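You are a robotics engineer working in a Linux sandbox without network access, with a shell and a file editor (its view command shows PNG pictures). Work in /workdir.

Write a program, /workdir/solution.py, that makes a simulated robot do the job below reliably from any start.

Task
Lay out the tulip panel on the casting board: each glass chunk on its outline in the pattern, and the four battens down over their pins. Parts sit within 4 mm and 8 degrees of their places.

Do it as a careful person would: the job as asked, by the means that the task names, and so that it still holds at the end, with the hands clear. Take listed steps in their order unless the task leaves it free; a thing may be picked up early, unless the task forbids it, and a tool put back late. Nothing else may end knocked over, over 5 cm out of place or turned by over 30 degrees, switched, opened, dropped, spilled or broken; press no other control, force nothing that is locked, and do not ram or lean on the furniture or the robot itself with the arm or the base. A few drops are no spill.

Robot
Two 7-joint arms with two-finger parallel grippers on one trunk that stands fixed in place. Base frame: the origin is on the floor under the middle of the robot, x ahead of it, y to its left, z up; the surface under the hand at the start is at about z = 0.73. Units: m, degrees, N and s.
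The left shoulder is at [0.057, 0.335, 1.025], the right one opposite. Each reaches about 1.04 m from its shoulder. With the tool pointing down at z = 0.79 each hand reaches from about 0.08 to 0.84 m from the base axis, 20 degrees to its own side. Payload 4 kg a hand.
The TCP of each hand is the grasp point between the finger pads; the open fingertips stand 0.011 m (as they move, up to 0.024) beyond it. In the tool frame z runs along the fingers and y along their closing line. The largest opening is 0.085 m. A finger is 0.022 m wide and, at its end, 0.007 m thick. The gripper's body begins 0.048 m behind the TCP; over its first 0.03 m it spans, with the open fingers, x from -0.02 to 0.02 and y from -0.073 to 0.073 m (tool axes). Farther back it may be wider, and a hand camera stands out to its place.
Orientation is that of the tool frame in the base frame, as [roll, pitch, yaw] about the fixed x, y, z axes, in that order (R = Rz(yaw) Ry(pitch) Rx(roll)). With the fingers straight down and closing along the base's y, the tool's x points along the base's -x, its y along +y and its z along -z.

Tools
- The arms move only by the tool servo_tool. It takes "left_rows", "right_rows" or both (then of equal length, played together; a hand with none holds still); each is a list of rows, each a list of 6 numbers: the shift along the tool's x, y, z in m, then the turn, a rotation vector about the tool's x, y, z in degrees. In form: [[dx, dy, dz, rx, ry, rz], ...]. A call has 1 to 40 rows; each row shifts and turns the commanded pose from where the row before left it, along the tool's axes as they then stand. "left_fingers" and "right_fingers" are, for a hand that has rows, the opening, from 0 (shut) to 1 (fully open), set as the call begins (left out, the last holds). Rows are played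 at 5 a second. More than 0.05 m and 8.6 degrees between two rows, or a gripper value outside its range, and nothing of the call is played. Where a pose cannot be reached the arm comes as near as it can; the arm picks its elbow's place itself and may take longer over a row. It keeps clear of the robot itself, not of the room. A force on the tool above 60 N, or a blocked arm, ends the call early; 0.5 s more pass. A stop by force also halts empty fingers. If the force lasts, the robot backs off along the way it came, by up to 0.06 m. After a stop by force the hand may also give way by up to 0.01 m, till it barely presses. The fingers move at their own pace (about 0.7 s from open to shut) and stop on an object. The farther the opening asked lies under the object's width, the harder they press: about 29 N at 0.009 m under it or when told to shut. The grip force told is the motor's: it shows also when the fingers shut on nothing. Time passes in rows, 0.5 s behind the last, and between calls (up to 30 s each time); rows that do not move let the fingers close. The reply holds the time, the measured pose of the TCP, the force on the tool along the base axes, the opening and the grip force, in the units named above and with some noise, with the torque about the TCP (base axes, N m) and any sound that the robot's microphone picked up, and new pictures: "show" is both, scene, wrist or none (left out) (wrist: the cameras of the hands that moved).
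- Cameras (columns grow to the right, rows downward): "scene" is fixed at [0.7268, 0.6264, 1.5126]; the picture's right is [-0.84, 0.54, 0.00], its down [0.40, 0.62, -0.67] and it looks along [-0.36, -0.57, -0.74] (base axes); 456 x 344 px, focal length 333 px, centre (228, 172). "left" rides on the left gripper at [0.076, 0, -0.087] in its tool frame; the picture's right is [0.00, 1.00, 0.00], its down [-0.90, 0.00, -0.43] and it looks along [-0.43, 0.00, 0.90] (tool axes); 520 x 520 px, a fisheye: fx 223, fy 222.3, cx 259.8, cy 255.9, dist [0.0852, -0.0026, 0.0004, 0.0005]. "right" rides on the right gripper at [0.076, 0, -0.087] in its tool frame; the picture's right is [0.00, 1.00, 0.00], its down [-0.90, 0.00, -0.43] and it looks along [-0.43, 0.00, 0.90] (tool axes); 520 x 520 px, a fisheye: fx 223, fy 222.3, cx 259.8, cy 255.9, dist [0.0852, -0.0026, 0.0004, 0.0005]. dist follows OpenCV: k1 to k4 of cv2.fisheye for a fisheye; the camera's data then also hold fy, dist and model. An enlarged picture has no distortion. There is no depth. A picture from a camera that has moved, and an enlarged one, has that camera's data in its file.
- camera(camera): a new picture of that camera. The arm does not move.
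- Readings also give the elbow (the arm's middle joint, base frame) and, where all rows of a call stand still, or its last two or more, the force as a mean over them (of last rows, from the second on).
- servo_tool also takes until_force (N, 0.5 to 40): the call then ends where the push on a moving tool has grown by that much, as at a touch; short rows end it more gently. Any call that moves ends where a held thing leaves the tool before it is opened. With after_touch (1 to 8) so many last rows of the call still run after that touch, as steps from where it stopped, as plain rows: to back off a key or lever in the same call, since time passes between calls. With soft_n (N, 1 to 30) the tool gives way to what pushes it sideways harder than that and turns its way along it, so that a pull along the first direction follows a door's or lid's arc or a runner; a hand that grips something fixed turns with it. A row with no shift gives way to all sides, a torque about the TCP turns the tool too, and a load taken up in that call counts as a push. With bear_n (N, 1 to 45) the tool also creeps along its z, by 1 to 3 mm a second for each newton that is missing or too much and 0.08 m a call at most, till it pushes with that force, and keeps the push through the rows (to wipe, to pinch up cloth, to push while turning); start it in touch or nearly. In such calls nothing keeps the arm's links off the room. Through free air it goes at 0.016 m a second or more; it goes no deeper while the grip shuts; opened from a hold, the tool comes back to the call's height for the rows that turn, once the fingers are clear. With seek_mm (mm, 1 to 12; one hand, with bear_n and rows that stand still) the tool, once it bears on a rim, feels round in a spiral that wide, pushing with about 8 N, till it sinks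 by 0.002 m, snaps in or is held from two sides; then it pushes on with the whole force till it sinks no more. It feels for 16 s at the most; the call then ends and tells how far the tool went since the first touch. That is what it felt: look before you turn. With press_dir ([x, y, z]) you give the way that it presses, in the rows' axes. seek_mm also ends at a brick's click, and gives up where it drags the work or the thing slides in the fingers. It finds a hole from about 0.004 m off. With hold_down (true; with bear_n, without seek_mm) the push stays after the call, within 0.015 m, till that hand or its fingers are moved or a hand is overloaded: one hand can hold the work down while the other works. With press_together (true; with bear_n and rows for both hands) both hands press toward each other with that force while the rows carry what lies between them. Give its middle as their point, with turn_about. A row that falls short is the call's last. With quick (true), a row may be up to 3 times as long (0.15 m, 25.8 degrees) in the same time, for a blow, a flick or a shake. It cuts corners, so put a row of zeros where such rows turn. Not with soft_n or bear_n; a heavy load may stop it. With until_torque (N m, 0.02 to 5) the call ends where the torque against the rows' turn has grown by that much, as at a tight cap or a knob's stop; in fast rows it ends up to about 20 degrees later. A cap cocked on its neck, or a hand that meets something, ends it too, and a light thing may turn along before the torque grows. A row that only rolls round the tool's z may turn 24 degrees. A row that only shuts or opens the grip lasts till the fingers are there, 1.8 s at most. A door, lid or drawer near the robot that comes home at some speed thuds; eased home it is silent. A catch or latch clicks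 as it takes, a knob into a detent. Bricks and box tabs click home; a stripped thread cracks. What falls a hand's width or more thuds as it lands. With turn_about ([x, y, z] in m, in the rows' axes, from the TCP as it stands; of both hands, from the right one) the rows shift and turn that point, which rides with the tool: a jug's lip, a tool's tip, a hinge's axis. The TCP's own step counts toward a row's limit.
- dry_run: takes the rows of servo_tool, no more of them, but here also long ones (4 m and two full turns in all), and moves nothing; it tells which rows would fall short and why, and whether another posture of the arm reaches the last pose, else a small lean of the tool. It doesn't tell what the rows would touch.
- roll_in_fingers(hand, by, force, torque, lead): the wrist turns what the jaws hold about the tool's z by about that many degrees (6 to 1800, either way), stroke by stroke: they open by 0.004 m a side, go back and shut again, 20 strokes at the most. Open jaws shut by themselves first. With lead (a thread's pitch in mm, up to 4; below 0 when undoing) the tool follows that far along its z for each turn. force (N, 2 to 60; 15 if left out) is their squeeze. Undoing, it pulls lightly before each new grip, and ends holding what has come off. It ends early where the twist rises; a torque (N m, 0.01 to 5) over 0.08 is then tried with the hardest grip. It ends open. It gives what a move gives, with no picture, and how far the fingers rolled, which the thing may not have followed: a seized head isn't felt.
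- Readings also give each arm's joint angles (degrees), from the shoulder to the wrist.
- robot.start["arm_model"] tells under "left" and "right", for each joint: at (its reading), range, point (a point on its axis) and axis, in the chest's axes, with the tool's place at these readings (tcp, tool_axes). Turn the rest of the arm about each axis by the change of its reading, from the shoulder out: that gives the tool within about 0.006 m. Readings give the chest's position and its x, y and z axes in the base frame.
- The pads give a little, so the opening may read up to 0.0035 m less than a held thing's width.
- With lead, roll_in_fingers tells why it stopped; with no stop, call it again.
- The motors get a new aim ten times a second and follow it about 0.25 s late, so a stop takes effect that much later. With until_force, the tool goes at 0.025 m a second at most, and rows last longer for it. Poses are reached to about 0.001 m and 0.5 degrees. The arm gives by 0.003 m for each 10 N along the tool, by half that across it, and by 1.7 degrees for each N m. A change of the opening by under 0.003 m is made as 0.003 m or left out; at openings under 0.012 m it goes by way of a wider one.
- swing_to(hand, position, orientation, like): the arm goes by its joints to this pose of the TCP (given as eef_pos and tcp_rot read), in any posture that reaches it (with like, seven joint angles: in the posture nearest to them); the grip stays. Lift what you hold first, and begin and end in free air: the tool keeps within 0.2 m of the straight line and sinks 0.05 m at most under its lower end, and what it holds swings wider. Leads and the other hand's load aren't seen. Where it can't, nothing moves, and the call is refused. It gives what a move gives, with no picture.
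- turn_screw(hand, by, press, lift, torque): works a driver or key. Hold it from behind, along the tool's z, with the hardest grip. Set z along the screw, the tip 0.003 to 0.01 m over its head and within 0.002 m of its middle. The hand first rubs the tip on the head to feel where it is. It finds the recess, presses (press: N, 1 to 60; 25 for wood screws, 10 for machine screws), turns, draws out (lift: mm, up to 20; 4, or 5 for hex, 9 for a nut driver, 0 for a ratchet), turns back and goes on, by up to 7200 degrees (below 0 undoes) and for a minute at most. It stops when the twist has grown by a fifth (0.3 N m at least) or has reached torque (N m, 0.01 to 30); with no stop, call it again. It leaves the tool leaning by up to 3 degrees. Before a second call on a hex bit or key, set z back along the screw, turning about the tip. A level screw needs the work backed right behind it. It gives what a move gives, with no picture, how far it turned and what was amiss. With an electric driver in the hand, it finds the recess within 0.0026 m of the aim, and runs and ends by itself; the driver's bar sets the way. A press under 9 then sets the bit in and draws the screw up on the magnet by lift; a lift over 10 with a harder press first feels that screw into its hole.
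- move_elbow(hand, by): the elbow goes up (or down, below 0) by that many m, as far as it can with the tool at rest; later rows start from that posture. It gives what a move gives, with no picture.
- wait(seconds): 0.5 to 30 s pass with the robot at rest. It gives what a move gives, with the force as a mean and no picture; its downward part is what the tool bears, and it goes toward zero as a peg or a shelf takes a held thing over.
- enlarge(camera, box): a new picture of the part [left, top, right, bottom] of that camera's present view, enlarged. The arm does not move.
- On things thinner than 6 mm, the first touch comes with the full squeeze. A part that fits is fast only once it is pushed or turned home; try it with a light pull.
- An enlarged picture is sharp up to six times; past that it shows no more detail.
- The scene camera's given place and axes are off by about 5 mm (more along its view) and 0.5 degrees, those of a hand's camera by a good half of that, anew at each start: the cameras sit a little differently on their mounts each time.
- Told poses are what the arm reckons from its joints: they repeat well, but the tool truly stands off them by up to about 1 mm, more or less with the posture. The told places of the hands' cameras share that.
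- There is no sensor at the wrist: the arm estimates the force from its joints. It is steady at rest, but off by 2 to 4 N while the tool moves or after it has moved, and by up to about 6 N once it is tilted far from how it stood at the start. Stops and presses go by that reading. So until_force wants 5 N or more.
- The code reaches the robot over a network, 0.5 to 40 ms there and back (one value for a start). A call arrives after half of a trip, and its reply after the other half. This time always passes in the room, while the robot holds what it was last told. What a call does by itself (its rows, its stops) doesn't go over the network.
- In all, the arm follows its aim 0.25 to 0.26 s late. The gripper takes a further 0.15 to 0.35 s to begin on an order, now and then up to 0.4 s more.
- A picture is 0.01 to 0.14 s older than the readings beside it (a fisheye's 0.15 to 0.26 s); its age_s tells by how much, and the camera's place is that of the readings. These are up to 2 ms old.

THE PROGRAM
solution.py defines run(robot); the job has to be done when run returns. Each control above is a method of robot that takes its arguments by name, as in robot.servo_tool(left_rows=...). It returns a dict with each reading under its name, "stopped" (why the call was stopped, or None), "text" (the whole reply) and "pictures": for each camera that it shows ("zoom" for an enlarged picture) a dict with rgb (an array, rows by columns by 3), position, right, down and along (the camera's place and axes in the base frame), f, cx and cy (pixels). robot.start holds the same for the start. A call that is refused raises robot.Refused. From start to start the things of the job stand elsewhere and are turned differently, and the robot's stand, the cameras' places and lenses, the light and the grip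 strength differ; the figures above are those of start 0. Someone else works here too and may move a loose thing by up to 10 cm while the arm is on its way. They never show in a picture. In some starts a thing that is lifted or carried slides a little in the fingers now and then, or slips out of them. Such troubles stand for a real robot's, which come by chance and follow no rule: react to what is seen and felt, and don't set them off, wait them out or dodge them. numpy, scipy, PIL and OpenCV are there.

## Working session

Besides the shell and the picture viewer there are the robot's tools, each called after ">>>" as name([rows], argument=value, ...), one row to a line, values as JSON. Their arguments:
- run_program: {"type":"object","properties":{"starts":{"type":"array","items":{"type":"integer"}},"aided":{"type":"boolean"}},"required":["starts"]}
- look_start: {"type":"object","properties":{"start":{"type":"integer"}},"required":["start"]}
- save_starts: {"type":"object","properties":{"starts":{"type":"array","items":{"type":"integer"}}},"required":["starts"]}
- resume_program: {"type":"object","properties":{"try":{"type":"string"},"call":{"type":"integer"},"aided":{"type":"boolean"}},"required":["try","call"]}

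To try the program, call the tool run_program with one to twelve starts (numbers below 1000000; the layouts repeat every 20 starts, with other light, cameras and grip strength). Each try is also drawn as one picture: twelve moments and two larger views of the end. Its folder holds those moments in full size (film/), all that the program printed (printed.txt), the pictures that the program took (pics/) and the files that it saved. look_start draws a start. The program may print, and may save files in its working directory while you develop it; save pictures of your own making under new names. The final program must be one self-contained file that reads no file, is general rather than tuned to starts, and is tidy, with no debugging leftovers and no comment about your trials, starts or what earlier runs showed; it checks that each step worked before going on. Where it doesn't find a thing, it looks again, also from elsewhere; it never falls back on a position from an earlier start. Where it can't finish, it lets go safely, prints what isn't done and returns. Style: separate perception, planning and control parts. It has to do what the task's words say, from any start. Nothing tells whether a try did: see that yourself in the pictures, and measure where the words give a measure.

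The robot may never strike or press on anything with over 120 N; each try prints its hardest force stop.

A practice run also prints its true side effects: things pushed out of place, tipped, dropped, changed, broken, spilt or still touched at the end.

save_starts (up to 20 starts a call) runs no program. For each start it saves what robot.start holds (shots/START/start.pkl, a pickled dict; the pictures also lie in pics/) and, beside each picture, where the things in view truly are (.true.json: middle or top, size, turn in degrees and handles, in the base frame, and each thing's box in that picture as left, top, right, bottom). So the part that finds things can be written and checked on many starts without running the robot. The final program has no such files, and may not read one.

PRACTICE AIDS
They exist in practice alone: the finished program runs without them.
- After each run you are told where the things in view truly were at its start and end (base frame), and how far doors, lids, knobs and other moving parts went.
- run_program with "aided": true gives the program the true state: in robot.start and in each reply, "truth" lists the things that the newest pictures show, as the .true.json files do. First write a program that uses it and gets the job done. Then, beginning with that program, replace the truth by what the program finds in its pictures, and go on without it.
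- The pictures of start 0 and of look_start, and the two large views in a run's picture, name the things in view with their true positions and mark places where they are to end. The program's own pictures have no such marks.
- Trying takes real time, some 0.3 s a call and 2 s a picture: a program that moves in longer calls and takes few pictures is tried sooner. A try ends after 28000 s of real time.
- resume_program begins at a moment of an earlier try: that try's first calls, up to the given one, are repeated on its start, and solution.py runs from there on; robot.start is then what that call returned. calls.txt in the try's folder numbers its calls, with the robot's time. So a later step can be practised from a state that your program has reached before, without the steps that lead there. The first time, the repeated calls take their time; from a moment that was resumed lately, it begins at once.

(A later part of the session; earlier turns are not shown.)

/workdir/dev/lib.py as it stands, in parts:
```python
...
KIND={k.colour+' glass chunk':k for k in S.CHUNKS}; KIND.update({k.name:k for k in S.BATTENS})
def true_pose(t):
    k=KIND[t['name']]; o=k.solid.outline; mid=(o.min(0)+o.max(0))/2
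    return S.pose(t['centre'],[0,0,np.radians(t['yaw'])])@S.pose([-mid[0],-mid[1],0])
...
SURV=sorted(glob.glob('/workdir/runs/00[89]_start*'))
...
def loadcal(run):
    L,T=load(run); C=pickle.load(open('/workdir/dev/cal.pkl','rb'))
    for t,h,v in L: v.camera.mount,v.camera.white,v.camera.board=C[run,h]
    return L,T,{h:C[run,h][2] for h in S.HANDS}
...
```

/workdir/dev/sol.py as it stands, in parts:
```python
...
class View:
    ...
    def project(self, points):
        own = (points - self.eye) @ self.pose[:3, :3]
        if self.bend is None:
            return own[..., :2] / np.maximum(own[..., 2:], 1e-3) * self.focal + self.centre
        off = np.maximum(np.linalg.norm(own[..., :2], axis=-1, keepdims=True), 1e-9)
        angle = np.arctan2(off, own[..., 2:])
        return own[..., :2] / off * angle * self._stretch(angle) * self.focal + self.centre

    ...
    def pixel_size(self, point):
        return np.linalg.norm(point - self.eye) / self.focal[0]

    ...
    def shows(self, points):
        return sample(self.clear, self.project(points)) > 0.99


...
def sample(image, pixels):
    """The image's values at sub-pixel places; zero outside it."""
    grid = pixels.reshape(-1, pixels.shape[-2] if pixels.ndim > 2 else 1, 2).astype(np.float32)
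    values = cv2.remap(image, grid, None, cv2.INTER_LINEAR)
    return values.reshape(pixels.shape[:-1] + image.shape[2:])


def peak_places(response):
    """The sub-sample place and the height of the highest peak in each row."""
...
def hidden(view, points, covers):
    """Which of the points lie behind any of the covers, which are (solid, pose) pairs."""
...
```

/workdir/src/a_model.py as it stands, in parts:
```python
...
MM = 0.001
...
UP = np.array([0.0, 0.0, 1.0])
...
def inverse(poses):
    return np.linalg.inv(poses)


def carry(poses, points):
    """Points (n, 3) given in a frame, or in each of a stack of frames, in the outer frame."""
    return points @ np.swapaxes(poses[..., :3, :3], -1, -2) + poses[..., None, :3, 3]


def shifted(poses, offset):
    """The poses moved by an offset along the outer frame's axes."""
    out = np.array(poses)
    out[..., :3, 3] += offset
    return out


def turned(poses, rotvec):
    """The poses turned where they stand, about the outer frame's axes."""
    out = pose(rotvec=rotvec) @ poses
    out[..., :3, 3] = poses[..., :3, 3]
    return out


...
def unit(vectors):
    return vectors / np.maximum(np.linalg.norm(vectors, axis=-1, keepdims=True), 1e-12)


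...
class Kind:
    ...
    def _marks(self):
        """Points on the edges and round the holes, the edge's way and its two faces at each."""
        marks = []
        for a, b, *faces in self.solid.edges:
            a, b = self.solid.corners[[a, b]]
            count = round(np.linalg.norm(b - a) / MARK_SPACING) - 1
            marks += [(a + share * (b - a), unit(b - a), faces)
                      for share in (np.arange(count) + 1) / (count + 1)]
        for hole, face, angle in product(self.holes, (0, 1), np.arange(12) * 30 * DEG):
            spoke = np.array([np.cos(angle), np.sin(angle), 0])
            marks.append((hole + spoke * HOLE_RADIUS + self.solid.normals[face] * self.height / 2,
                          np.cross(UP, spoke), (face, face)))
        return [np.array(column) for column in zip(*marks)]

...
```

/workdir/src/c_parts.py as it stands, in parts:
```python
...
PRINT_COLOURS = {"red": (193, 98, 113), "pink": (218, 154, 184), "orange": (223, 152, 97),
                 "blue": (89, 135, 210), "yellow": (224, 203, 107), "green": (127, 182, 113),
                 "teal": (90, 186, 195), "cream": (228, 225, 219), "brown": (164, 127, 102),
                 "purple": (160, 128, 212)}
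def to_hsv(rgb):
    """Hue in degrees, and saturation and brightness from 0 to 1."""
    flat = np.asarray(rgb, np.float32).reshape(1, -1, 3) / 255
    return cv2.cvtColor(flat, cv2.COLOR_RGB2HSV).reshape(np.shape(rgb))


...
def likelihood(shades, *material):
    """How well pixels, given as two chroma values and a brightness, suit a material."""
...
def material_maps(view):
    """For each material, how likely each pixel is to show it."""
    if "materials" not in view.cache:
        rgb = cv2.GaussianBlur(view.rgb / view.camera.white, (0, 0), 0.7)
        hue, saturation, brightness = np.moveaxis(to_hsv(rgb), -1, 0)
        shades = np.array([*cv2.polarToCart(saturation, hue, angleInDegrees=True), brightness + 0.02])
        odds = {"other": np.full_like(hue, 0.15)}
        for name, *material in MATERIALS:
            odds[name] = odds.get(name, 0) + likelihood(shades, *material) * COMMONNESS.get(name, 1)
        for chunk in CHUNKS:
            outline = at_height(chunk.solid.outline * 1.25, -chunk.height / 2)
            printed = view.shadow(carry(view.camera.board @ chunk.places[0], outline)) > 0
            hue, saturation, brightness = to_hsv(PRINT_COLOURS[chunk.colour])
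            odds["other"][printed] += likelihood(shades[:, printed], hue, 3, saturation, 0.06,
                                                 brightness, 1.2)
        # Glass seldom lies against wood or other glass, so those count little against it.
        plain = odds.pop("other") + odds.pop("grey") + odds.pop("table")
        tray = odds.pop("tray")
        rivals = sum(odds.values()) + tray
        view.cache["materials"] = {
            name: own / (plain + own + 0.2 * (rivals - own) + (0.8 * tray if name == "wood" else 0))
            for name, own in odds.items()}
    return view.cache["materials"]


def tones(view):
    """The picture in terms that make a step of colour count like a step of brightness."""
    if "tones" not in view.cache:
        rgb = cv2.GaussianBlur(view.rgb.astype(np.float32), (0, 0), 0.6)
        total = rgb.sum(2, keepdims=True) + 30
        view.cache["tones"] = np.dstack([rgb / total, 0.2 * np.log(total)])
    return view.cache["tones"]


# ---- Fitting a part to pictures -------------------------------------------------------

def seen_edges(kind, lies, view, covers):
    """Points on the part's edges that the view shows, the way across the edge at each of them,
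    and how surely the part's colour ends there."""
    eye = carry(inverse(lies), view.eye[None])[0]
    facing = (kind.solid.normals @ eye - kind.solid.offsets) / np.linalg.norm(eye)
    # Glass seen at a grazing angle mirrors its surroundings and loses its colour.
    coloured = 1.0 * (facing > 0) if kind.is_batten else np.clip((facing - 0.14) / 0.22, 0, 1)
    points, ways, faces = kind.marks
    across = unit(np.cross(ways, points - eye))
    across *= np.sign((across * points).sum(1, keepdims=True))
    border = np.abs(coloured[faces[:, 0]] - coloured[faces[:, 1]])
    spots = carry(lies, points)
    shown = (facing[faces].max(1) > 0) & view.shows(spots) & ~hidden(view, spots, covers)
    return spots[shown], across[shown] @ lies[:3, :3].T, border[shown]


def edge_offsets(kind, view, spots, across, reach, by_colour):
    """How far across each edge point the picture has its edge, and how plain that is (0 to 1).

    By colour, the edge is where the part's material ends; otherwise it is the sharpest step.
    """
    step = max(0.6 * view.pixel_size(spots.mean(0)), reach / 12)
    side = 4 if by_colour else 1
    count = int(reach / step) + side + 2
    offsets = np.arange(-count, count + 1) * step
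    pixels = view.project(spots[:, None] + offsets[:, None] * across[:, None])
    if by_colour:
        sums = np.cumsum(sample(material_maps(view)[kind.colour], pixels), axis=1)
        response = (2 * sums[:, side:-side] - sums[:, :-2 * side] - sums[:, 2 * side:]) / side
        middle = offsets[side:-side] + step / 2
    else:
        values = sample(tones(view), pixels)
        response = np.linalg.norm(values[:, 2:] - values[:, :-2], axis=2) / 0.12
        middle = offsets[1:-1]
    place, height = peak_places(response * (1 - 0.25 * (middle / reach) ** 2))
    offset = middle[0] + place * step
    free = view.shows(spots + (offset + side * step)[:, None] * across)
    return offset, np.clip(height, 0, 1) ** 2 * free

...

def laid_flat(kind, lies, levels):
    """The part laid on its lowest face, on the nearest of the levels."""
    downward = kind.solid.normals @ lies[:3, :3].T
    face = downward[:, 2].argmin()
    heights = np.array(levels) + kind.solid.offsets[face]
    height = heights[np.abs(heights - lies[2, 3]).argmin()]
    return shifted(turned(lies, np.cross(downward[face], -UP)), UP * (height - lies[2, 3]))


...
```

```bash
cd /workdir; python - <<'E'
s=open('/workdir/src/c_parts.py').read()
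a=s.index("def tones("); b=s.index("def laid_flat(")
s=s[:a]+'''# ---- Fitting a part to pictures -------------------------------------------------------

def colour_border(kind, lies, view, covers):
    """Where the part's colour should end in this view: points on its edges, the outward way across
    the edge at each, how sure each is to be such a border, and which lie round a hole."""
    eye = carry(inverse(lies), view.eye[None])[0]
    facing = (kind.solid.normals @ eye - kind.solid.offsets) / np.linalg.norm(eye)
    if kind.is_batten:  # Only wood that looks upward is well lit.
        coloured = np.clip((kind.solid.normals @ lies[2, :3] - 0.35) / 0.35, 0, 1) * (facing > 0)
    else:  # Glass seen at a grazing angle mirrors its surroundings and loses its colour.
        coloured = np.clip((facing - 0.14) / 0.22, 0, 1)
    points, ways, faces = kind.marks
    on_hole = faces[:, 0] == faces[:, 1]
    step = coloured[faces[:, 0]] - coloured[faces[:, 1]] * ~on_hole
    across = unit(np.cross(ways, points - eye)) * np.sign(step)[:, None]
    spots = carry(lies, points)
    used = np.flatnonzero(step)
    if len(used):
        used = used[view.shows(spots[used]) & ~hidden(view, spots[used], covers)]
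    return spots[used], across[used] @ lies[:3, :3].T, step[used] ** 2, on_hole[used]


def border_offsets(colours, view, spots, across, reach):
    """How far across each point the colour really ends, and how plainly (from 0 to 1)."""
    step, side = max(0.6 * view.pixel_size(spots.mean(0)), reach / 12), 4
    count = int(reach / step) + side + 2
    offsets = np.arange(-count, count + 1) * step
    sums = sample(colours, view.project(spots[:, None] + offsets[:, None] * across[:, None])).cumsum(1)
    drop = (2 * sums[:, side:-side] - sums[:, :-2 * side] - sums[:, 2 * side:]) / side
    middles = offsets[side:-side] + step / 2
    place, height = peak_places(drop * (1 - 0.25 * (middles / reach) ** 2))
    offset = middles[0] + place * step
    free = view.shows(spots + (offset + side * step)[:, None] * across)
    return offset, np.clip(height, 0, 1) ** 2 * free


def agreement(kind, lies, views, covers=()):
    """How well the border of the part's colour follows the part: from 0 (not at all) to about 1."""
    totals, counts = np.zeros(2), np.array([5.0, 2.0])
    for view in views:
        spots, across, sure, on_hole = colour_border(kind, lies, view, covers)
        if len(spots):
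            offsets = np.array([-2.2, -1, 1, 2.2])[:, None] * max(MM, view.pixel_size(lies[:3, 3]))
            values = sample(material_maps(view)[kind.colour],
                            view.project(spots[:, None] + offsets * across[:, None]))
            totals += np.bincount(on_hole, sure * (values @ (0.5, 0.5, -0.5, -0.5)), 2)
            counts += np.bincount(on_hole, sure, 2)
    edges = totals[0] / counts[0]
    # A batten's holes tell its top from its side.
    return edges + 0.4 * (totals[1] - 0.4 * edges * (counts[1] - 2)) / counts[1]


TILT_DOUBT = 0.03
FREE, LEVEL = np.ones(6), np.array([1, 1, 0, 0, 0, 1])
ROUGH, FINE = np.array([10, 6]) * MM, np.array([5, 3, 2, 2]) * MM


def fit_part(kind, lies, views, covers=(), reaches=FINE, freedom=FREE, axes=np.eye(3)):
    """Move the part till its edges lie on those in the pictures, looked for within each reach.

    `freedom` marks the shifts and turns, along the columns of `axes`, that are allowed.
    """
    basis = np.kron(np.eye(2), axes) * freedom * np.repeat([1, 1 / (30 * MM)], 3)
    for reach in reaches:
        rows, offsets, weights = [], [], []
        for view in views:
            spots, across, sure, _ = colour_border(kind, lies, view, covers)
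            if len(spots):
                colours = material_maps(view)[kind.colour]
                offset, plain = border_offsets(colours, view, spots, across, reach)
                motion = np.hstack([across, np.cross(spots - lies[:3, 3], across)]) @ basis
                rows.append(np.column_stack([motion, sure]))  # Blur swells or shrinks a shape.
                offsets.append(offset)
                weights.append(plain * sure * MM / max(view.pixel_size(lies[:3, 3]), 0.4 * MM))
        if not rows:
            break
        rows, offsets, weights = np.vstack(rows), np.hstack(offsets), np.hstack(weights)
        damping = np.diag([0.1] * 6 + [weights.sum() * (1 if reach > 3 * MM else 0.1) + 1])
        change = np.zeros(7)
        for tolerance in reach * np.array([1, 0.5, 0.35, 0.35]):
            trust = weights / (1 + ((rows @ change - offsets) / tolerance) ** 2)
            change = np.linalg.solve(rows.T * trust @ rows + damping, rows.T * trust @ offsets)
        change = basis @ change[:6]
        lies = turned(shifted(lies, change[:3]), change[3:])
    return lies


'''+s[b:]
a=s.index("        view.cache[\"materials\"] = {\n"); b=s.index("    return view.cache[\"materials\"]")
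s=s[:a]+'''        maps = {name: own / (plain + own + 0.2 * (rivals - own)) for name, own in odds.items()}
        maps["wood"] *= np.clip(shades[2] / 0.65, 0, 1) ** 2 * odds["wood"] / (odds["wood"] + tray)
        view.cache["materials"] = maps
'''+s[b:]
s=s.replace('''            hue, saturation, brightness = to_hsv(PRINT_COLOURS[chunk.colour])
            odds["other"][printed] += likelihood(shades[:, printed], hue, 3, saturation, 0.06,
                                                 brightness, 1.2)''','''            ink = to_hsv(PRINT_COLOURS[chunk.colour])
            odds["other"][printed] += likelihood(shades[:, printed], ink[0], 3, ink[1], 0.06, ink[2], 1.2)''')
open('/workdir/src/c_parts.py','w').write(s)
s=open('/workdir/src/a_model.py').read()
s=s.replace('''        """Points on the edges and round the holes, the edge's way and its two faces at each."""''','''        """Points on the edges and round the holes, with the edge's way and its two faces at each.

        Seen from outside, the first face lies to the right of the way.
        """''')
s=s.replace('''            marks += [(a + share * (b - a), unit(b - a), faces)
''','''            way = unit(np.cross(*self.solid.normals[faces[::-1]]))
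            marks += [(a + share * (b - a), way, faces)
''')
s=s.replace("np.cross(UP, spoke), (face, face)))","np.cross(self.solid.normals[face], spoke), (face, face)))")
open('/workdir/src/a_model.py','w').write(s)
E
python - <<'E'
import sys; sys.path.insert(0,'/workdir/dev')
from lib import *
L,T,B=loadcal(SURV[0]); v=[v for t,h,v in L if t=='survey'][0]
t=[t for t in T if t['name']=='long batten'][0]; k=KIND[t['name']]; P=true_pose(t)
sp,ac,su,ho=S.colour_border(k,P,v,())
print(np.sign(((sp-P[:3,3])*ac).sum(1))[~ho].mean()); H=S.carry(P,k.holes); c=H[np.linalg.norm(sp[ho][:,None]-H,axis=2).argmin(1)]+[0,0,.012]; print(np.sign(((c-sp[ho])*ac[ho]).sum(1)).mean())
E
```

```text
1.0
1.0
```

```bash
cd /workdir; ls; ls dev src runs; wc -l src/*.py dev/lib.py; cat src/a_model.py
```

```text
dev
pics
runs
shots
solution.py
src
start0
view
dev:
__pycache__
ba.pkl
ba.py
cal.pkl
col.pkl
ex.py
found.pkl
g1.py
geo.py
kin.py
lib.py
mont.py
o1.py
pins.py
sol.py
t_bias.py
t_board.py
t_cal.py
t_col.py
t_conv.py
t_find.py
t_graze.py
t_off.py
tile.py

runs:
002_start4
003_start0
004_start0
005_start0
006_start0
007_start0
008_start0
008_start3
009_start22
009_start24
009_start25
009_start30
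009_start31
009_start33
009_start35
009_start37

src:
a_model.py
b_view.py
c_parts.py
d_motion.py
f_control.py
  297 src/a_model.py
  254 src/b_view.py
  229 src/c_parts.py
  101 src/d_motion.py
   99 src/f_control.py
   45 dev/lib.py
 1025 total
"""Lay out the tulip panel: ten glass chunks on their outlines, then four battens over their pins.

The file has five parts: the shapes of the job, perception, planning, control, and the job itself.
Lengths are in metres and angles in radians unless a name says otherwise. A pose is a 4 x 4 matrix;
most helpers also take stacks of poses or points.
"""
from dataclasses import dataclass, field
from itertools import accumulate, product

import cv2
import numpy as np
from scipy.optimize import least_squares
from scipy.spatial import ConvexHull
from scipy.spatial.transform import Rotation

MM = 0.001
DEG = np.pi / 180
UP = np.array([0.0, 0.0, 1.0])
HANDS = ("left", "right")


# ======================================================================================
# Shapes: poses, convex solids, the panel, its parts and the gripper
# ======================================================================================

def pose(position=(0, 0, 0), rotvec=(0, 0, 0)):
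    """The pose, or stack of poses, with this origin and rotation vector."""
    position, rotvec = np.broadcast_arrays(np.asarray(position, float), np.asarray(rotvec, float))
    out = np.zeros(position.shape[:-1] + (4, 4))
    turn = Rotation.from_rotvec(rotvec.reshape(-1, 3).copy()).as_matrix()
    out[..., :3, :3] = turn.reshape(position.shape + (3,))
    out[..., :3, 3] = position
    out[..., 3, 3] = 1
    return out


def frame(origin, x_axis, y_axis):
    """The pose whose x and y axes point (as nearly as they can) the given ways."""
    x_axis = unit(np.asarray(x_axis, float))
    z_axis = unit(np.cross(x_axis, y_axis))
    out = pose(origin)
    out[:3, :3] = np.column_stack([x_axis, np.cross(z_axis, x_axis), z_axis])
    return out


def inverse(poses):
    return np.linalg.inv(poses)


def carry(poses, points):
    """Points (n, 3) given in a frame, or in each of a stack of frames, in the outer frame."""
    return points @ np.swapaxes(poses[..., :3, :3], -1, -2) + poses[..., None, :3, 3]


def shifted(poses, offset):
    """The poses moved by an offset along the outer frame's axes."""
    out = np.array(poses)
    out[..., :3, 3] += offset
    return out


def turned(poses, rotvec):
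    """The poses turned where they stand, about the outer frame's axes."""
    out = pose(rotvec=rotvec) @ poses
    out[..., :3, 3] = poses[..., :3, 3]
    return out


def rotvec_of(poses):
    turn = poses[..., :3, :3]
    return Rotation.from_matrix(turn.reshape(-1, 3, 3)).as_rotvec().reshape(turn.shape[:-1])


def angle_between(a, b):
    return np.linalg.norm(rotvec_of(inverse(a) @ b), axis=-1)


def yaw_of(poses):
    return np.arctan2(poses[..., 1, 0], poses[..., 0, 0])


def unit(vectors):
    return vectors / np.maximum(np.linalg.norm(vectors, axis=-1, keepdims=True), 1e-12)


def wrapped(angle):
    return (angle + np.pi) % (2 * np.pi) - np.pi


def at_height(points, z):
    return np.column_stack([points, np.full(len(points), z)])


def rectangle(length, width):
    return np.array([(-1, -1), (1, -1), (1, 1), (-1, 1)]) * (length / 2, width / 2)


def along_polygon(corners, spacing, trim=0.0):
    """Evenly spaced points on an anticlockwise polygon's sides, with the outward normals."""
    points, normals = [], []
    for a, b in zip(corners, np.roll(corners, -1, 0)):
        length = np.linalg.norm(b - a)
        way = (b - a) / length
        count = max(2, int((length - 2 * trim) / spacing) + 1)
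        points.append(a + np.linspace(trim, length - trim, count)[:, None] * way)
        normals.append(np.tile([way[1], -way[0]], (count, 1)))
    return np.vstack(points), np.vstack(normals)


class Prism:
    """A convex solid: an anticlockwise polygon drawn out along z from `low` to `high`.

    A `chamfer` (height, smaller polygon) takes off the top edges. The faces are numbered:
    bottom, top, sides, chamfers.
    """

    def __init__(self, outline, low, high, chamfer=None):
        self.outline = outline = np.asarray(outline, float)
        rings = [at_height(outline, low), at_height(outline, high)]
        if chamfer is not None:
            rings[1:] = at_height(outline, high - chamfer[0]), at_height(chamfer[1], high)
        n = len(outline)
        self.corners = np.vstack(rings)
        self.normals = np.vstack([-UP, UP, *(unit(np.cross(np.roll(lower, -1, 0) - lower, upper - lower))
                                            for lower, upper in zip(rings, rings[1:]))])
        self.offsets = (self.corners @ self.normals.T).max(0)
        edges = []  # Each as (corner, corner, face, face).
        for ring, i in product(range(len(rings)), range(n)):
            here, after, is_last = ring * n + i, ring * n + (i + 1) % n, ring == len(rings) - 1
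            edges.append((here, after, 2 + here - n if ring else 0, 1 if is_last else 2 + here))
            if not is_last:
                edges.append((after, after + n, 2 + here, 2 + after))
        self.edges = np.array(edges)
        # Planes that touch the edges keep `distance` from shrinking round sharp corners.
        bevels = unit(self.normals[self.edges[:, 2]] + self.normals[self.edges[:, 3]])
        self._planes = np.vstack([self.normals, bevels])
        self._reach = (self.corners @ self._planes.T).max(0)

    def distance(self, points):
        """How far the points lie outside (below zero: inside); never more than the true gap."""
        return (points @ self._planes.T - self._reach).max(-1)

    def edge_points(self, spacing):
        ends = self.corners[self.edges[:, :2]]
        return np.vstack([np.linspace(a, b, int(np.linalg.norm(b - a) / spacing) + 2)
                          for a, b in ends])

    def hides(self, eye, points, margin):
        """Which of the points lie behind or in the solid, grown by `margin`, seen from `eye`."""
        start = self._planes @ eye - self._reach - margin
        rate = (points - eye) @ self._planes.T
        crossing = -start / np.where(np.abs(rate) < 1e-12, 1e-12, rate)
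        enters = np.where(rate < 0, crossing, 0).max(-1)
        leaves = np.where(rate >= 0, crossing, 1).min(-1)
        return enters < leaves


def box(x_range, y_range, z_range):
    (x0, x1), (y0, y1) = sorted(x_range), sorted(y_range)
    return Prism([(x0, y0), (x1, y0), (x1, y1), (x0, y1)], *sorted(z_range))


# The panel. The board's frame has its origin in the middle of the top face and the tulip upright
# along y. The outlines are in millimetres.
OUTLINES = {
    "pink": [(-31, 12), (-31, 48), (-57, 78), (-57, 24)],
    "orange": [(31, 12), (57, 24), (57, 78), (31, 48)],
    "red": [(-16, 12), (16, 12), (16, 60), (0, 78), (-16, 60)],
    "blue": [(-102, 14), (-72, 32), (-72, 78), (-102, 78)],
    "yellow": [(88 + 17.5 * np.cos(a), 60 + 17.5 * np.sin(a))
               for a in np.arange(22.5, 360, 45) * DEG],
    "cream": [(-10, -78), (10, -62), (10, -3), (-10, -3)],
    "green": [(-25, -48), (-25, -18), (-70, 0), (-98, -2), (-80, -26)],
    "teal": [(25, -48), (76, -24), (92, 12), (66, 2), (25, -18)],
    "brown": [(-102, -78), (-28, -78), (-44, -55), (-102, -55)],
    "purple": [(28, -78), (102, -78), (102, -49), (54, -49)],
}
TABLE_Z = 0.73
TRAY_HEIGHT = 10 * MM
BOARD_HEIGHT, BOARD_BEVEL = 18 * MM, 0.75 * MM
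BOARD = Prism(rectangle(288 * MM, 236 * MM), -BOARD_HEIGHT, 0)
PIN_HEIGHT = 16 * MM
PIN = Prism(rectangle(6 * MM, 6 * MM), 0, PIN_HEIGHT)
GLASS_HEIGHT, CHAMFER, TOP_SCALE = 22 * MM, 3 * MM, 0.88
MARK_SPACING = 4 * MM
BATTEN_WIDTH, BATTEN_HEIGHT, HOLE_RADIUS = 20 * MM, 24 * MM, 3.75 * MM


class Kind:
    """A sort of part. Its frame sits at its centre of mass, with z up as it lies on the board."""

    def __init__(self, name, colour, solid, places, symmetries=(), holes=()):
        self.name, self.colour, self.solid = name, colour, solid
        self.height = height = solid.offsets[:2].sum()
        self.places = [shifted(place, UP * height / 2) for place in places]
        self.symmetries = pose(rotvec=[(0, 0, 0), *symmetries])
        self.holes = np.array(holes, float).reshape(-1, 3)
        self.is_batten = len(holes) > 0
        self.radius = np.linalg.norm(self.solid.corners, axis=1).max()
        self.girth = cv2.arcLength(self.solid.outline.astype(np.float32), True)
        self.rests, self.marks = self._rests(), self._marks()

    def _rests(self):
        """The different ways in which the part can lie on a level floor at z = 0."""
        rests = []
        for normal, height in zip(self.solid.normals, self.solid.offsets):
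            side = np.cross(normal, (1, 0.1, 0.01))
            rest = shifted(inverse(frame((0, 0, 0), side, np.cross(side, normal))), UP * height)
            stable = self.solid.distance(normal * height) < 1e-6
            known = any((rest @ self.symmetries)[:, 2, :3].dot(other[2, :3]).max() > 0.999
                        for other in rests)
            if stable and height < 22 * MM and not known:
                rests.append(rest)
        return rests

    def _marks(self):
        """Points on the edges and round the holes, with the edge's way and its two faces at each.

        Seen from outside, the first face lies to the right of the way.
        """
        marks = []
        for a, b, *faces in self.solid.edges:
            a, b = self.solid.corners[[a, b]]
            count = round(np.linalg.norm(b - a) / MARK_SPACING) - 1
            way = unit(np.cross(*self.solid.normals[faces[::-1]]))
            marks += [(a + share * (b - a), way, faces)
                      for share in (np.arange(count) + 1) / (count + 1)]
        for hole, face, angle in product(self.holes, (0, 1), np.arange(12) * 30 * DEG):
            spoke = np.array([np.cos(angle), np.sin(angle), 0])
            marks.append((hole + spoke * HOLE_RADIUS + self.solid.normals[face] * self.height / 2,
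                          np.cross(self.solid.normals[face], spoke), (face, face)))
        return [np.array(column) for column in zip(*marks)]

    def nearest_alike(self, lies, other):
        """Of the poses that look the same as `lies`, the one turned most like `other`."""
        alike = lies @ self.symmetries
        return alike[np.argmin(angle_between(alike, other))]

    def apart(self, a, b):
        """The distance and the angle between two poses of the part."""
        return np.linalg.norm(a[:3, 3] - b[:3, 3]), angle_between(self.nearest_alike(a, b), b)


def glass_kind(colour):
    outline = np.array(OUTLINES[colour], float)
    moments = cv2.moments(outline.astype(np.float32))
    centre = np.array([moments["m10"], moments["m01"]]) / moments["m00"]
    symmetries = []
    if colour == "yellow":
        symmetries = [UP * a for a in np.arange(45, 360, 45) * DEG]
        symmetries += [(np.pi * np.cos(a), np.pi * np.sin(a), 0) for a in np.arange(8) * np.pi / 8]
    elif colour == "red":
        symmetries = [(0, np.pi, 0)]
    outline = (outline - centre) * MM
    solid = Prism(outline, -GLASS_HEIGHT / 2, GLASS_HEIGHT / 2, (CHAMFER, outline * TOP_SCALE))
    return Kind(colour + " chunk", colour, solid, [pose([*centre * MM, 0])], symmetries)


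def batten_kind(name, length, hole, middle, yaw):
    places = [pose(side * np.array([*middle, 0]), UP * yaw) for side in (1, -1)]
    solid = Prism(rectangle(length, BATTEN_WIDTH), -BATTEN_HEIGHT / 2, BATTEN_HEIGHT / 2)
    return Kind(name, "wood", solid, places, np.eye(3) * np.pi, [(-hole, 0, 0), (hole, 0, 0)])


CHUNKS = [glass_kind(colour) for colour in OUTLINES]
BATTENS = [batten_kind("long batten", 264 * MM, 100 * MM, (0, 97 * MM), 0),
           batten_kind("short batten", 172 * MM, 55 * MM, (122 * MM, 0), np.pi / 2)]
PIN_FEET = np.vstack([carry(place, kind.holes) * (1, 1, 0)
                      for kind in BATTENS for place in kind.places])

# The gripper, in the tool frame.
FULL_OPENING = 85.3 * MM
PAD_WIDTH, PAD_LENGTH, PAD_THICKNESS = 22 * MM, 37 * MM, 7.5 * MM
CAMERA_ON_TOOL = frame((0.076, 0, -0.087), (0, 1, 0), (-0.902, 0, -0.431))


def tip_reach(opening):
    """How far the fingertips stand beyond the TCP: they swing on links."""
    link = 57.2 * MM
    return 24 * MM - link * (1 - np.sqrt(1 - (opening / 2 / link - 0.092) ** 2))


def gripper_solids(opening):
    """The fingers (four boxes a side, from the tip back) and the rest of the hand, as boxes."""
    tip, inner = tip_reach(opening), opening / 2
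    fingers = []
    for side in (-1, 1):
        for half_width, y0, y1, z0, z1 in ((11, 0, 7.5, 0, 38), (8, 7, 13.2, 5.8, 40),
                                           (15, 0, 22, 39, 46), (19, -2, 38, 44, 74)):
            fingers.append(box((-half_width * MM, half_width * MM),
                               (side * (inner + y0 * MM), side * (inner + y1 * MM)),
                               (tip - z0 * MM, tip - z1 * MM)))
    body = [box(*np.array(ranges) * MM) for ranges in (
        [(-20, 20), (-73, 73), (-100, -48)], [(-55, 38), (-40, 40), (-145, -82)],
        [(38, 101), (-18, 18), (-125, -80)], [(-46, 88), (-50, 50), (-180, -140)],
        [(-46, 46), (-46, 46), (-330, -180)])]
    return fingers, body
```

```bash
cd /workdir; cat src/b_view.py
```

```text
# ======================================================================================
# Perception
# ======================================================================================

class View:
    """One picture of a hand's camera, with its lens and its place in the base frame."""

    def __init__(self, picture, tool, opening, camera):
        self.rgb = picture["rgb"]
        self.size = np.array(self.rgb.shape[1::-1])
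        self.focal = np.array([picture["f"], picture.get("fy", picture["f"])])
        self.bend = picture["dist"] if picture.get("model") == "fisheye" else None
        # The fisheye's centre is counted from the picture's corner, not from its first pixel.
        self.centre = np.array([picture["cx"], picture["cy"]]) - (0 if self.bend is None else 0.5)
        self.told = frame(picture["position"], picture["right"], picture["down"])
        self.tool, self.opening, self.camera = tool, opening, camera
        self.cache = {}

    @property
    def pose(self):
        return self.told @ self.camera.mount

    @property
    def eye(self):
        return self.pose[:3, 3]

    def _stretch(self, angle):
        return 1 + angle ** 2 * np.polyval(self.bend[::-1], angle ** 2)

    def project(self, points):
        own = (points - self.eye) @ self.pose[:3, :3]
        if self.bend is None:
            return own[..., :2] / np.maximum(own[..., 2:], 1e-3) * self.focal + self.centre
        off = np.maximum(np.linalg.norm(own[..., :2], axis=-1, keepdims=True), 1e-9)
        angle = np.arctan2(off, own[..., 2:])
        return own[..., :2] / off * angle * self._stretch(angle) * self.focal + self.centre

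    def rays(self, pixels):
        flat = (pixels - self.centre) / self.focal
        if self.bend is None:
            own = np.concatenate([flat, np.ones_like(flat[..., :1])], -1)
        else:
            off = angle = np.maximum(np.linalg.norm(flat, axis=-1, keepdims=True), 1e-9)
            for _ in range(10):
                angle = off / self._stretch(angle)
            own = np.concatenate([flat / off * np.sin(angle), np.cos(angle)], -1)
        return unit(own) @ self.pose[:3, :3].T

    def on_level(self, pixels, z):
        """Where the sight lines through the pixels meet the height z."""
        rays = self.rays(pixels)
        return self.eye + rays * (z - self.eye[2]) / np.minimum(rays[..., 2:], -1e-3)

    def pixel_size(self, point):
        return np.linalg.norm(point - self.eye) / self.focal[0]

    def shadow(self, points):
        """The mask of the convex hull of the points, as seen in this picture."""
        mask = np.zeros(self.rgb.shape[:2], np.uint8)
        pixels = np.clip(self.project(points), -2000, 2000)
        cv2.fillConvexPoly(mask, cv2.convexHull(np.round(pixels).astype(np.int32)), 1)
        return mask

    @property
    def clear(self):
        """1 where the picture shows the room; 0 on the hand itself and outside the lens's circle."""
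        if "clear" not in self.cache:
            fingers, body = gripper_solids(self.opening)
            blocked = np.zeros(self.rgb.shape[:2], np.uint8)
            for solid in fingers + body[:1]:
                blocked |= self.shadow(carry(self.tool, solid.edge_points(10 * MM)))
            rim = 2 * round(self.focal[0] / 150) + 1
            blocked = cv2.dilate(blocked, np.ones((rim, rim), np.uint8))
            if self.bend is not None:
                rows, columns = np.indices(blocked.shape)
                blocked |= np.hypot(columns - self.centre[0], rows - self.centre[1]) > 252
            self.cache["clear"] = 1 - blocked.astype(np.float32)
        return self.cache["clear"]

    def shows(self, points):
        return sample(self.clear, self.project(points)) > 0.99


@dataclass
class Camera:
    """What is learnt about a hand's camera: its seat, its white, and where it sees the board."""
    mount: np.ndarray = field(default_factory=pose)
    board: np.ndarray = field(default_factory=pose)
    white: np.ndarray = field(default_factory=lambda: np.ones(3))


def sample(image, pixels):
    """The image's values at sub-pixel places; zero outside it."""
    grid = pixels.reshape(-1, pixels.shape[-2] if pixels.ndim > 2 else 1, 2).astype(np.float32)
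    values = cv2.remap(image, grid, None, cv2.INTER_LINEAR)
    return values.reshape(pixels.shape[:-1] + image.shape[2:])


def peak_places(response):
    """The sub-sample place and the height of the highest peak in each row."""
    rows = np.arange(len(response))
    best = np.clip(response.argmax(1), 1, response.shape[1] - 2)
    before, top, after = (response[rows, best + k] for k in (-1, 0, 1))
    curve = np.minimum(before - 2 * top + after, -1e-9)
    is_peak = (top >= before) & (top >= after)
    return best + np.clip((before - after) / (2 * curve), -1, 1), np.where(is_peak, top, 0)


def hidden(view, points, covers):
    """Which of the points lie behind any of the covers, which are (solid, pose) pairs."""
    out = np.zeros(len(points), bool)
    for solid, lies in covers:
        local = carry(inverse(lies), np.vstack([view.eye, points]))
        out |= solid.hides(local[0], local[1:], 2 * MM)
    return out


def level_grid(low, high, step, z):
    """The middles of the cells of a level map, as (rows along y, columns along x, 3)."""
    x, y = np.meshgrid(np.arange(low[0], high[0], step), np.arange(low[1], high[1], step))
    return np.dstack([x, y, np.full_like(x, z)])


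# ---- The casting board ----------------------------------------------------------------

WORK_AREA = np.array([(0.12, -0.80), (0.95, 0.70)])


def search_board(view):
    """The rough pose of the board, from matching its print in all turns, and how well it fits."""
    step = 4 * MM

    def features(rgb):
        rgb = cv2.GaussianBlur(rgb.astype(np.float32), (0, 0), 1.0) + 10
        total = rgb.sum(2)
        return np.dstack([(rgb[..., 0] - rgb[..., 1]) / total, (rgb[..., 2] - rgb[..., 1]) / total,
                          0.08 * np.log(total)])

    grid = level_grid(*WORK_AREA, step, TABLE_Z + BOARD_HEIGHT)
    seen = features(sample(view.rgb, view.project(grid)))
    half = 30
    best = (-1.0, None)
    for yaw in np.arange(0, 360, 5) * DEG:
        drawn = np.full((2 * half + 1, 2 * half + 1, 3), 222, np.uint8)
        for colour, outline in OUTLINES.items():
            corners = carry(pose(rotvec=UP * yaw), at_height(outline, 0))[:, :2] * MM / step + half
            cv2.fillConvexPoly(drawn, np.round(corners * 16).astype(np.int32),
                               PRINT_COLOURS[colour], cv2.LINE_AA, 4)
        match = cv2.matchTemplate(seen, features(drawn)[3:-3, 3:-3], cv2.TM_CCOEFF_NORMED)
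        row, column = np.unravel_index(match.argmax(), match.shape)
        if match[row, column] > best[0]:
            best = (match[row, column], pose(grid[row + half - 3, column + half - 3], UP * yaw))
    return best[1], best[0]


def board_marks():
    """Points on the printed lines and on the rim of the board, with their normals."""
    printed = [along_polygon(np.array(o) * MM, 5 * MM, 3.5 * MM) for o in OUTLINES.values()]
    rim = along_polygon(BOARD.outline - np.sign(BOARD.outline) * BOARD_BEVEL, 5 * MM, 8 * MM)
    points, normals = (at_height(np.vstack([m[k] for m in printed + [rim]]), 0) for k in (0, 1))
    return points, normals, np.arange(len(points)) >= len(points) - len(rim[0])


MARK_POINTS, MARK_NORMALS, MARK_ON_RIM = board_marks()


def find_marks(view, board, usable, reach):
    """Look across each usable mark for its dark line or its edge; gives indices and sight lines."""
    step, side = 0.2 * MM, 9
    count = int(reach / step) + side + 2
    across = np.arange(-count, count + 1) * step
    index = np.flatnonzero(usable)
    lines = MARK_POINTS[index, None] + across[:, None] * MARK_NORMALS[index, None]
    pixels = view.project(carry(board, lines))
    bright = sample(view.rgb.max(2).astype(np.float32), pixels)
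    bright = cv2.GaussianBlur(bright, (11, 1), 1.5)
    inner, middle, outer = bright[:, :-2 * side], bright[:, side:-side], bright[:, 2 * side:]
    line = np.minimum(inner, outer) - middle
    edge = bright[:, side - 3:-side - 3] - bright[:, side + 3:3 - side]
    place, height = peak_places(np.where(MARK_ON_RIM[index, None], 2 * edge, line))
    found = (height > 0.12 * bright.max(1) + 4) & (sample(view.clear, pixels).min(1) > 0.99)
    index, offset = index[found], (place[found] + side - count) * step
    spots = carry(board, MARK_POINTS[index] + offset[:, None] * MARK_NORMALS[index])
    return index, unit(spots - view.eye)


def track_board(view, board, covers=(), reaches=(5 * MM, 2 * MM, 1.2 * MM), level=True):
    """The board's pose as this view sees it, from a guess a few millimetres off; or None.

    `covers` are (solid, pose) pairs that may hide marks. With `level` the guess's height and tilt
    are trusted about as far as the arm's readings are.
    """
    spots = carry(board, MARK_POINTS)
    usable = view.shows(spots)
    eye = carry(inverse(board), view.eye[None])[0]
    usable &= ~MARK_ON_RIM | (((MARK_POINTS - eye) * MARK_NORMALS).sum(1) > 0)
    usable &= unit(eye - MARK_POINTS)[:, 2] > 0.45
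    usable &= ~hidden(view, spots, [*covers, *((PIN, board @ pose(foot)) for foot in PIN_FEET)])
    if usable.sum() < 30:
        return None
    stiffness = np.array([0.02, 0.02, 1, 0.3, 0.3, 0.01]) * (0.25 if level else 0.01)
    scale = np.array([MM] * 3 + [0.005] * 3)
    change = np.zeros(6)

    def moved(x):
        return board @ pose(x[:3] * scale[:3], x[3:] * scale[3:])

    for reach in reaches:
        index, rays = find_marks(view, moved(change), usable, reach)
        if len(index) < 25:
            return None

        def misses(x):
            back = inverse(moved(x))
            start, ways = carry(back, view.eye[None]), rays @ back[:3, :3].T
            hits = start - ways * start[:, 2:] / ways[:, 2:]
            return ((hits - MARK_POINTS[index]) * MARK_NORMALS[index]).sum(1) / MM

        change = least_squares(lambda x: np.r_[misses(x), stiffness * x], change,
                               loss="cauchy", f_scale=reach / MM / 4, max_nfev=15).x
    good = index[np.abs(misses(change)) < 0.5]
    spread = np.linalg.eigvalsh(MARK_NORMALS[good, :2].T @ MARK_NORMALS[good, :2])[0]
    if len(good) < 0.5 * usable.sum() or spread < 6:
        return None
    return moved(change)


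def paper_white(view, board):
    """The colour of the bare paper in this view, scaled to a mean of 1."""
    spots = carry(board, along_polygon(rectangle(0.226, 0.176), 5 * MM)[0] @ np.eye(2, 3))
    colours = sample(view.rgb, view.project(spots[view.shows(spots)])).astype(float)
    white = np.median(colours / np.maximum(colours.mean(1, keepdims=True), 1), axis=0)
    return white / white.mean()


def fit_mount(views, boards):
    """The camera's error on its mount and the board's pose, from sightings in several postures."""
    in_camera = np.array([inverse(view.pose) @ board for view, board in zip(views, boards)])
    told = np.array([view.told for view in views])

    def unpack(x):
        board = pose([*boards[0][:2, 3] + x[6:8] * MM, TABLE_Z + BOARD_HEIGHT + x[8] * MM],
                     UP * (yaw_of(boards[0]) + x[9] * DEG))
        return pose(x[:3] * MM, x[3:6] * DEG), board

    def misses(x):
        mount, board = unpack(x)
        error = inverse(told @ mount) @ board @ inverse(in_camera)
        return np.r_[error[:, :3, 3].ravel() / (0.4 * MM), rotvec_of(error).ravel() / (0.1 * DEG),
                     x[:3] / 3, x[3:6] / 0.4, x[8] / 0.7]

    return unpack(least_squares(misses, np.zeros(10), loss="soft_l1", f_scale=2).x)
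```

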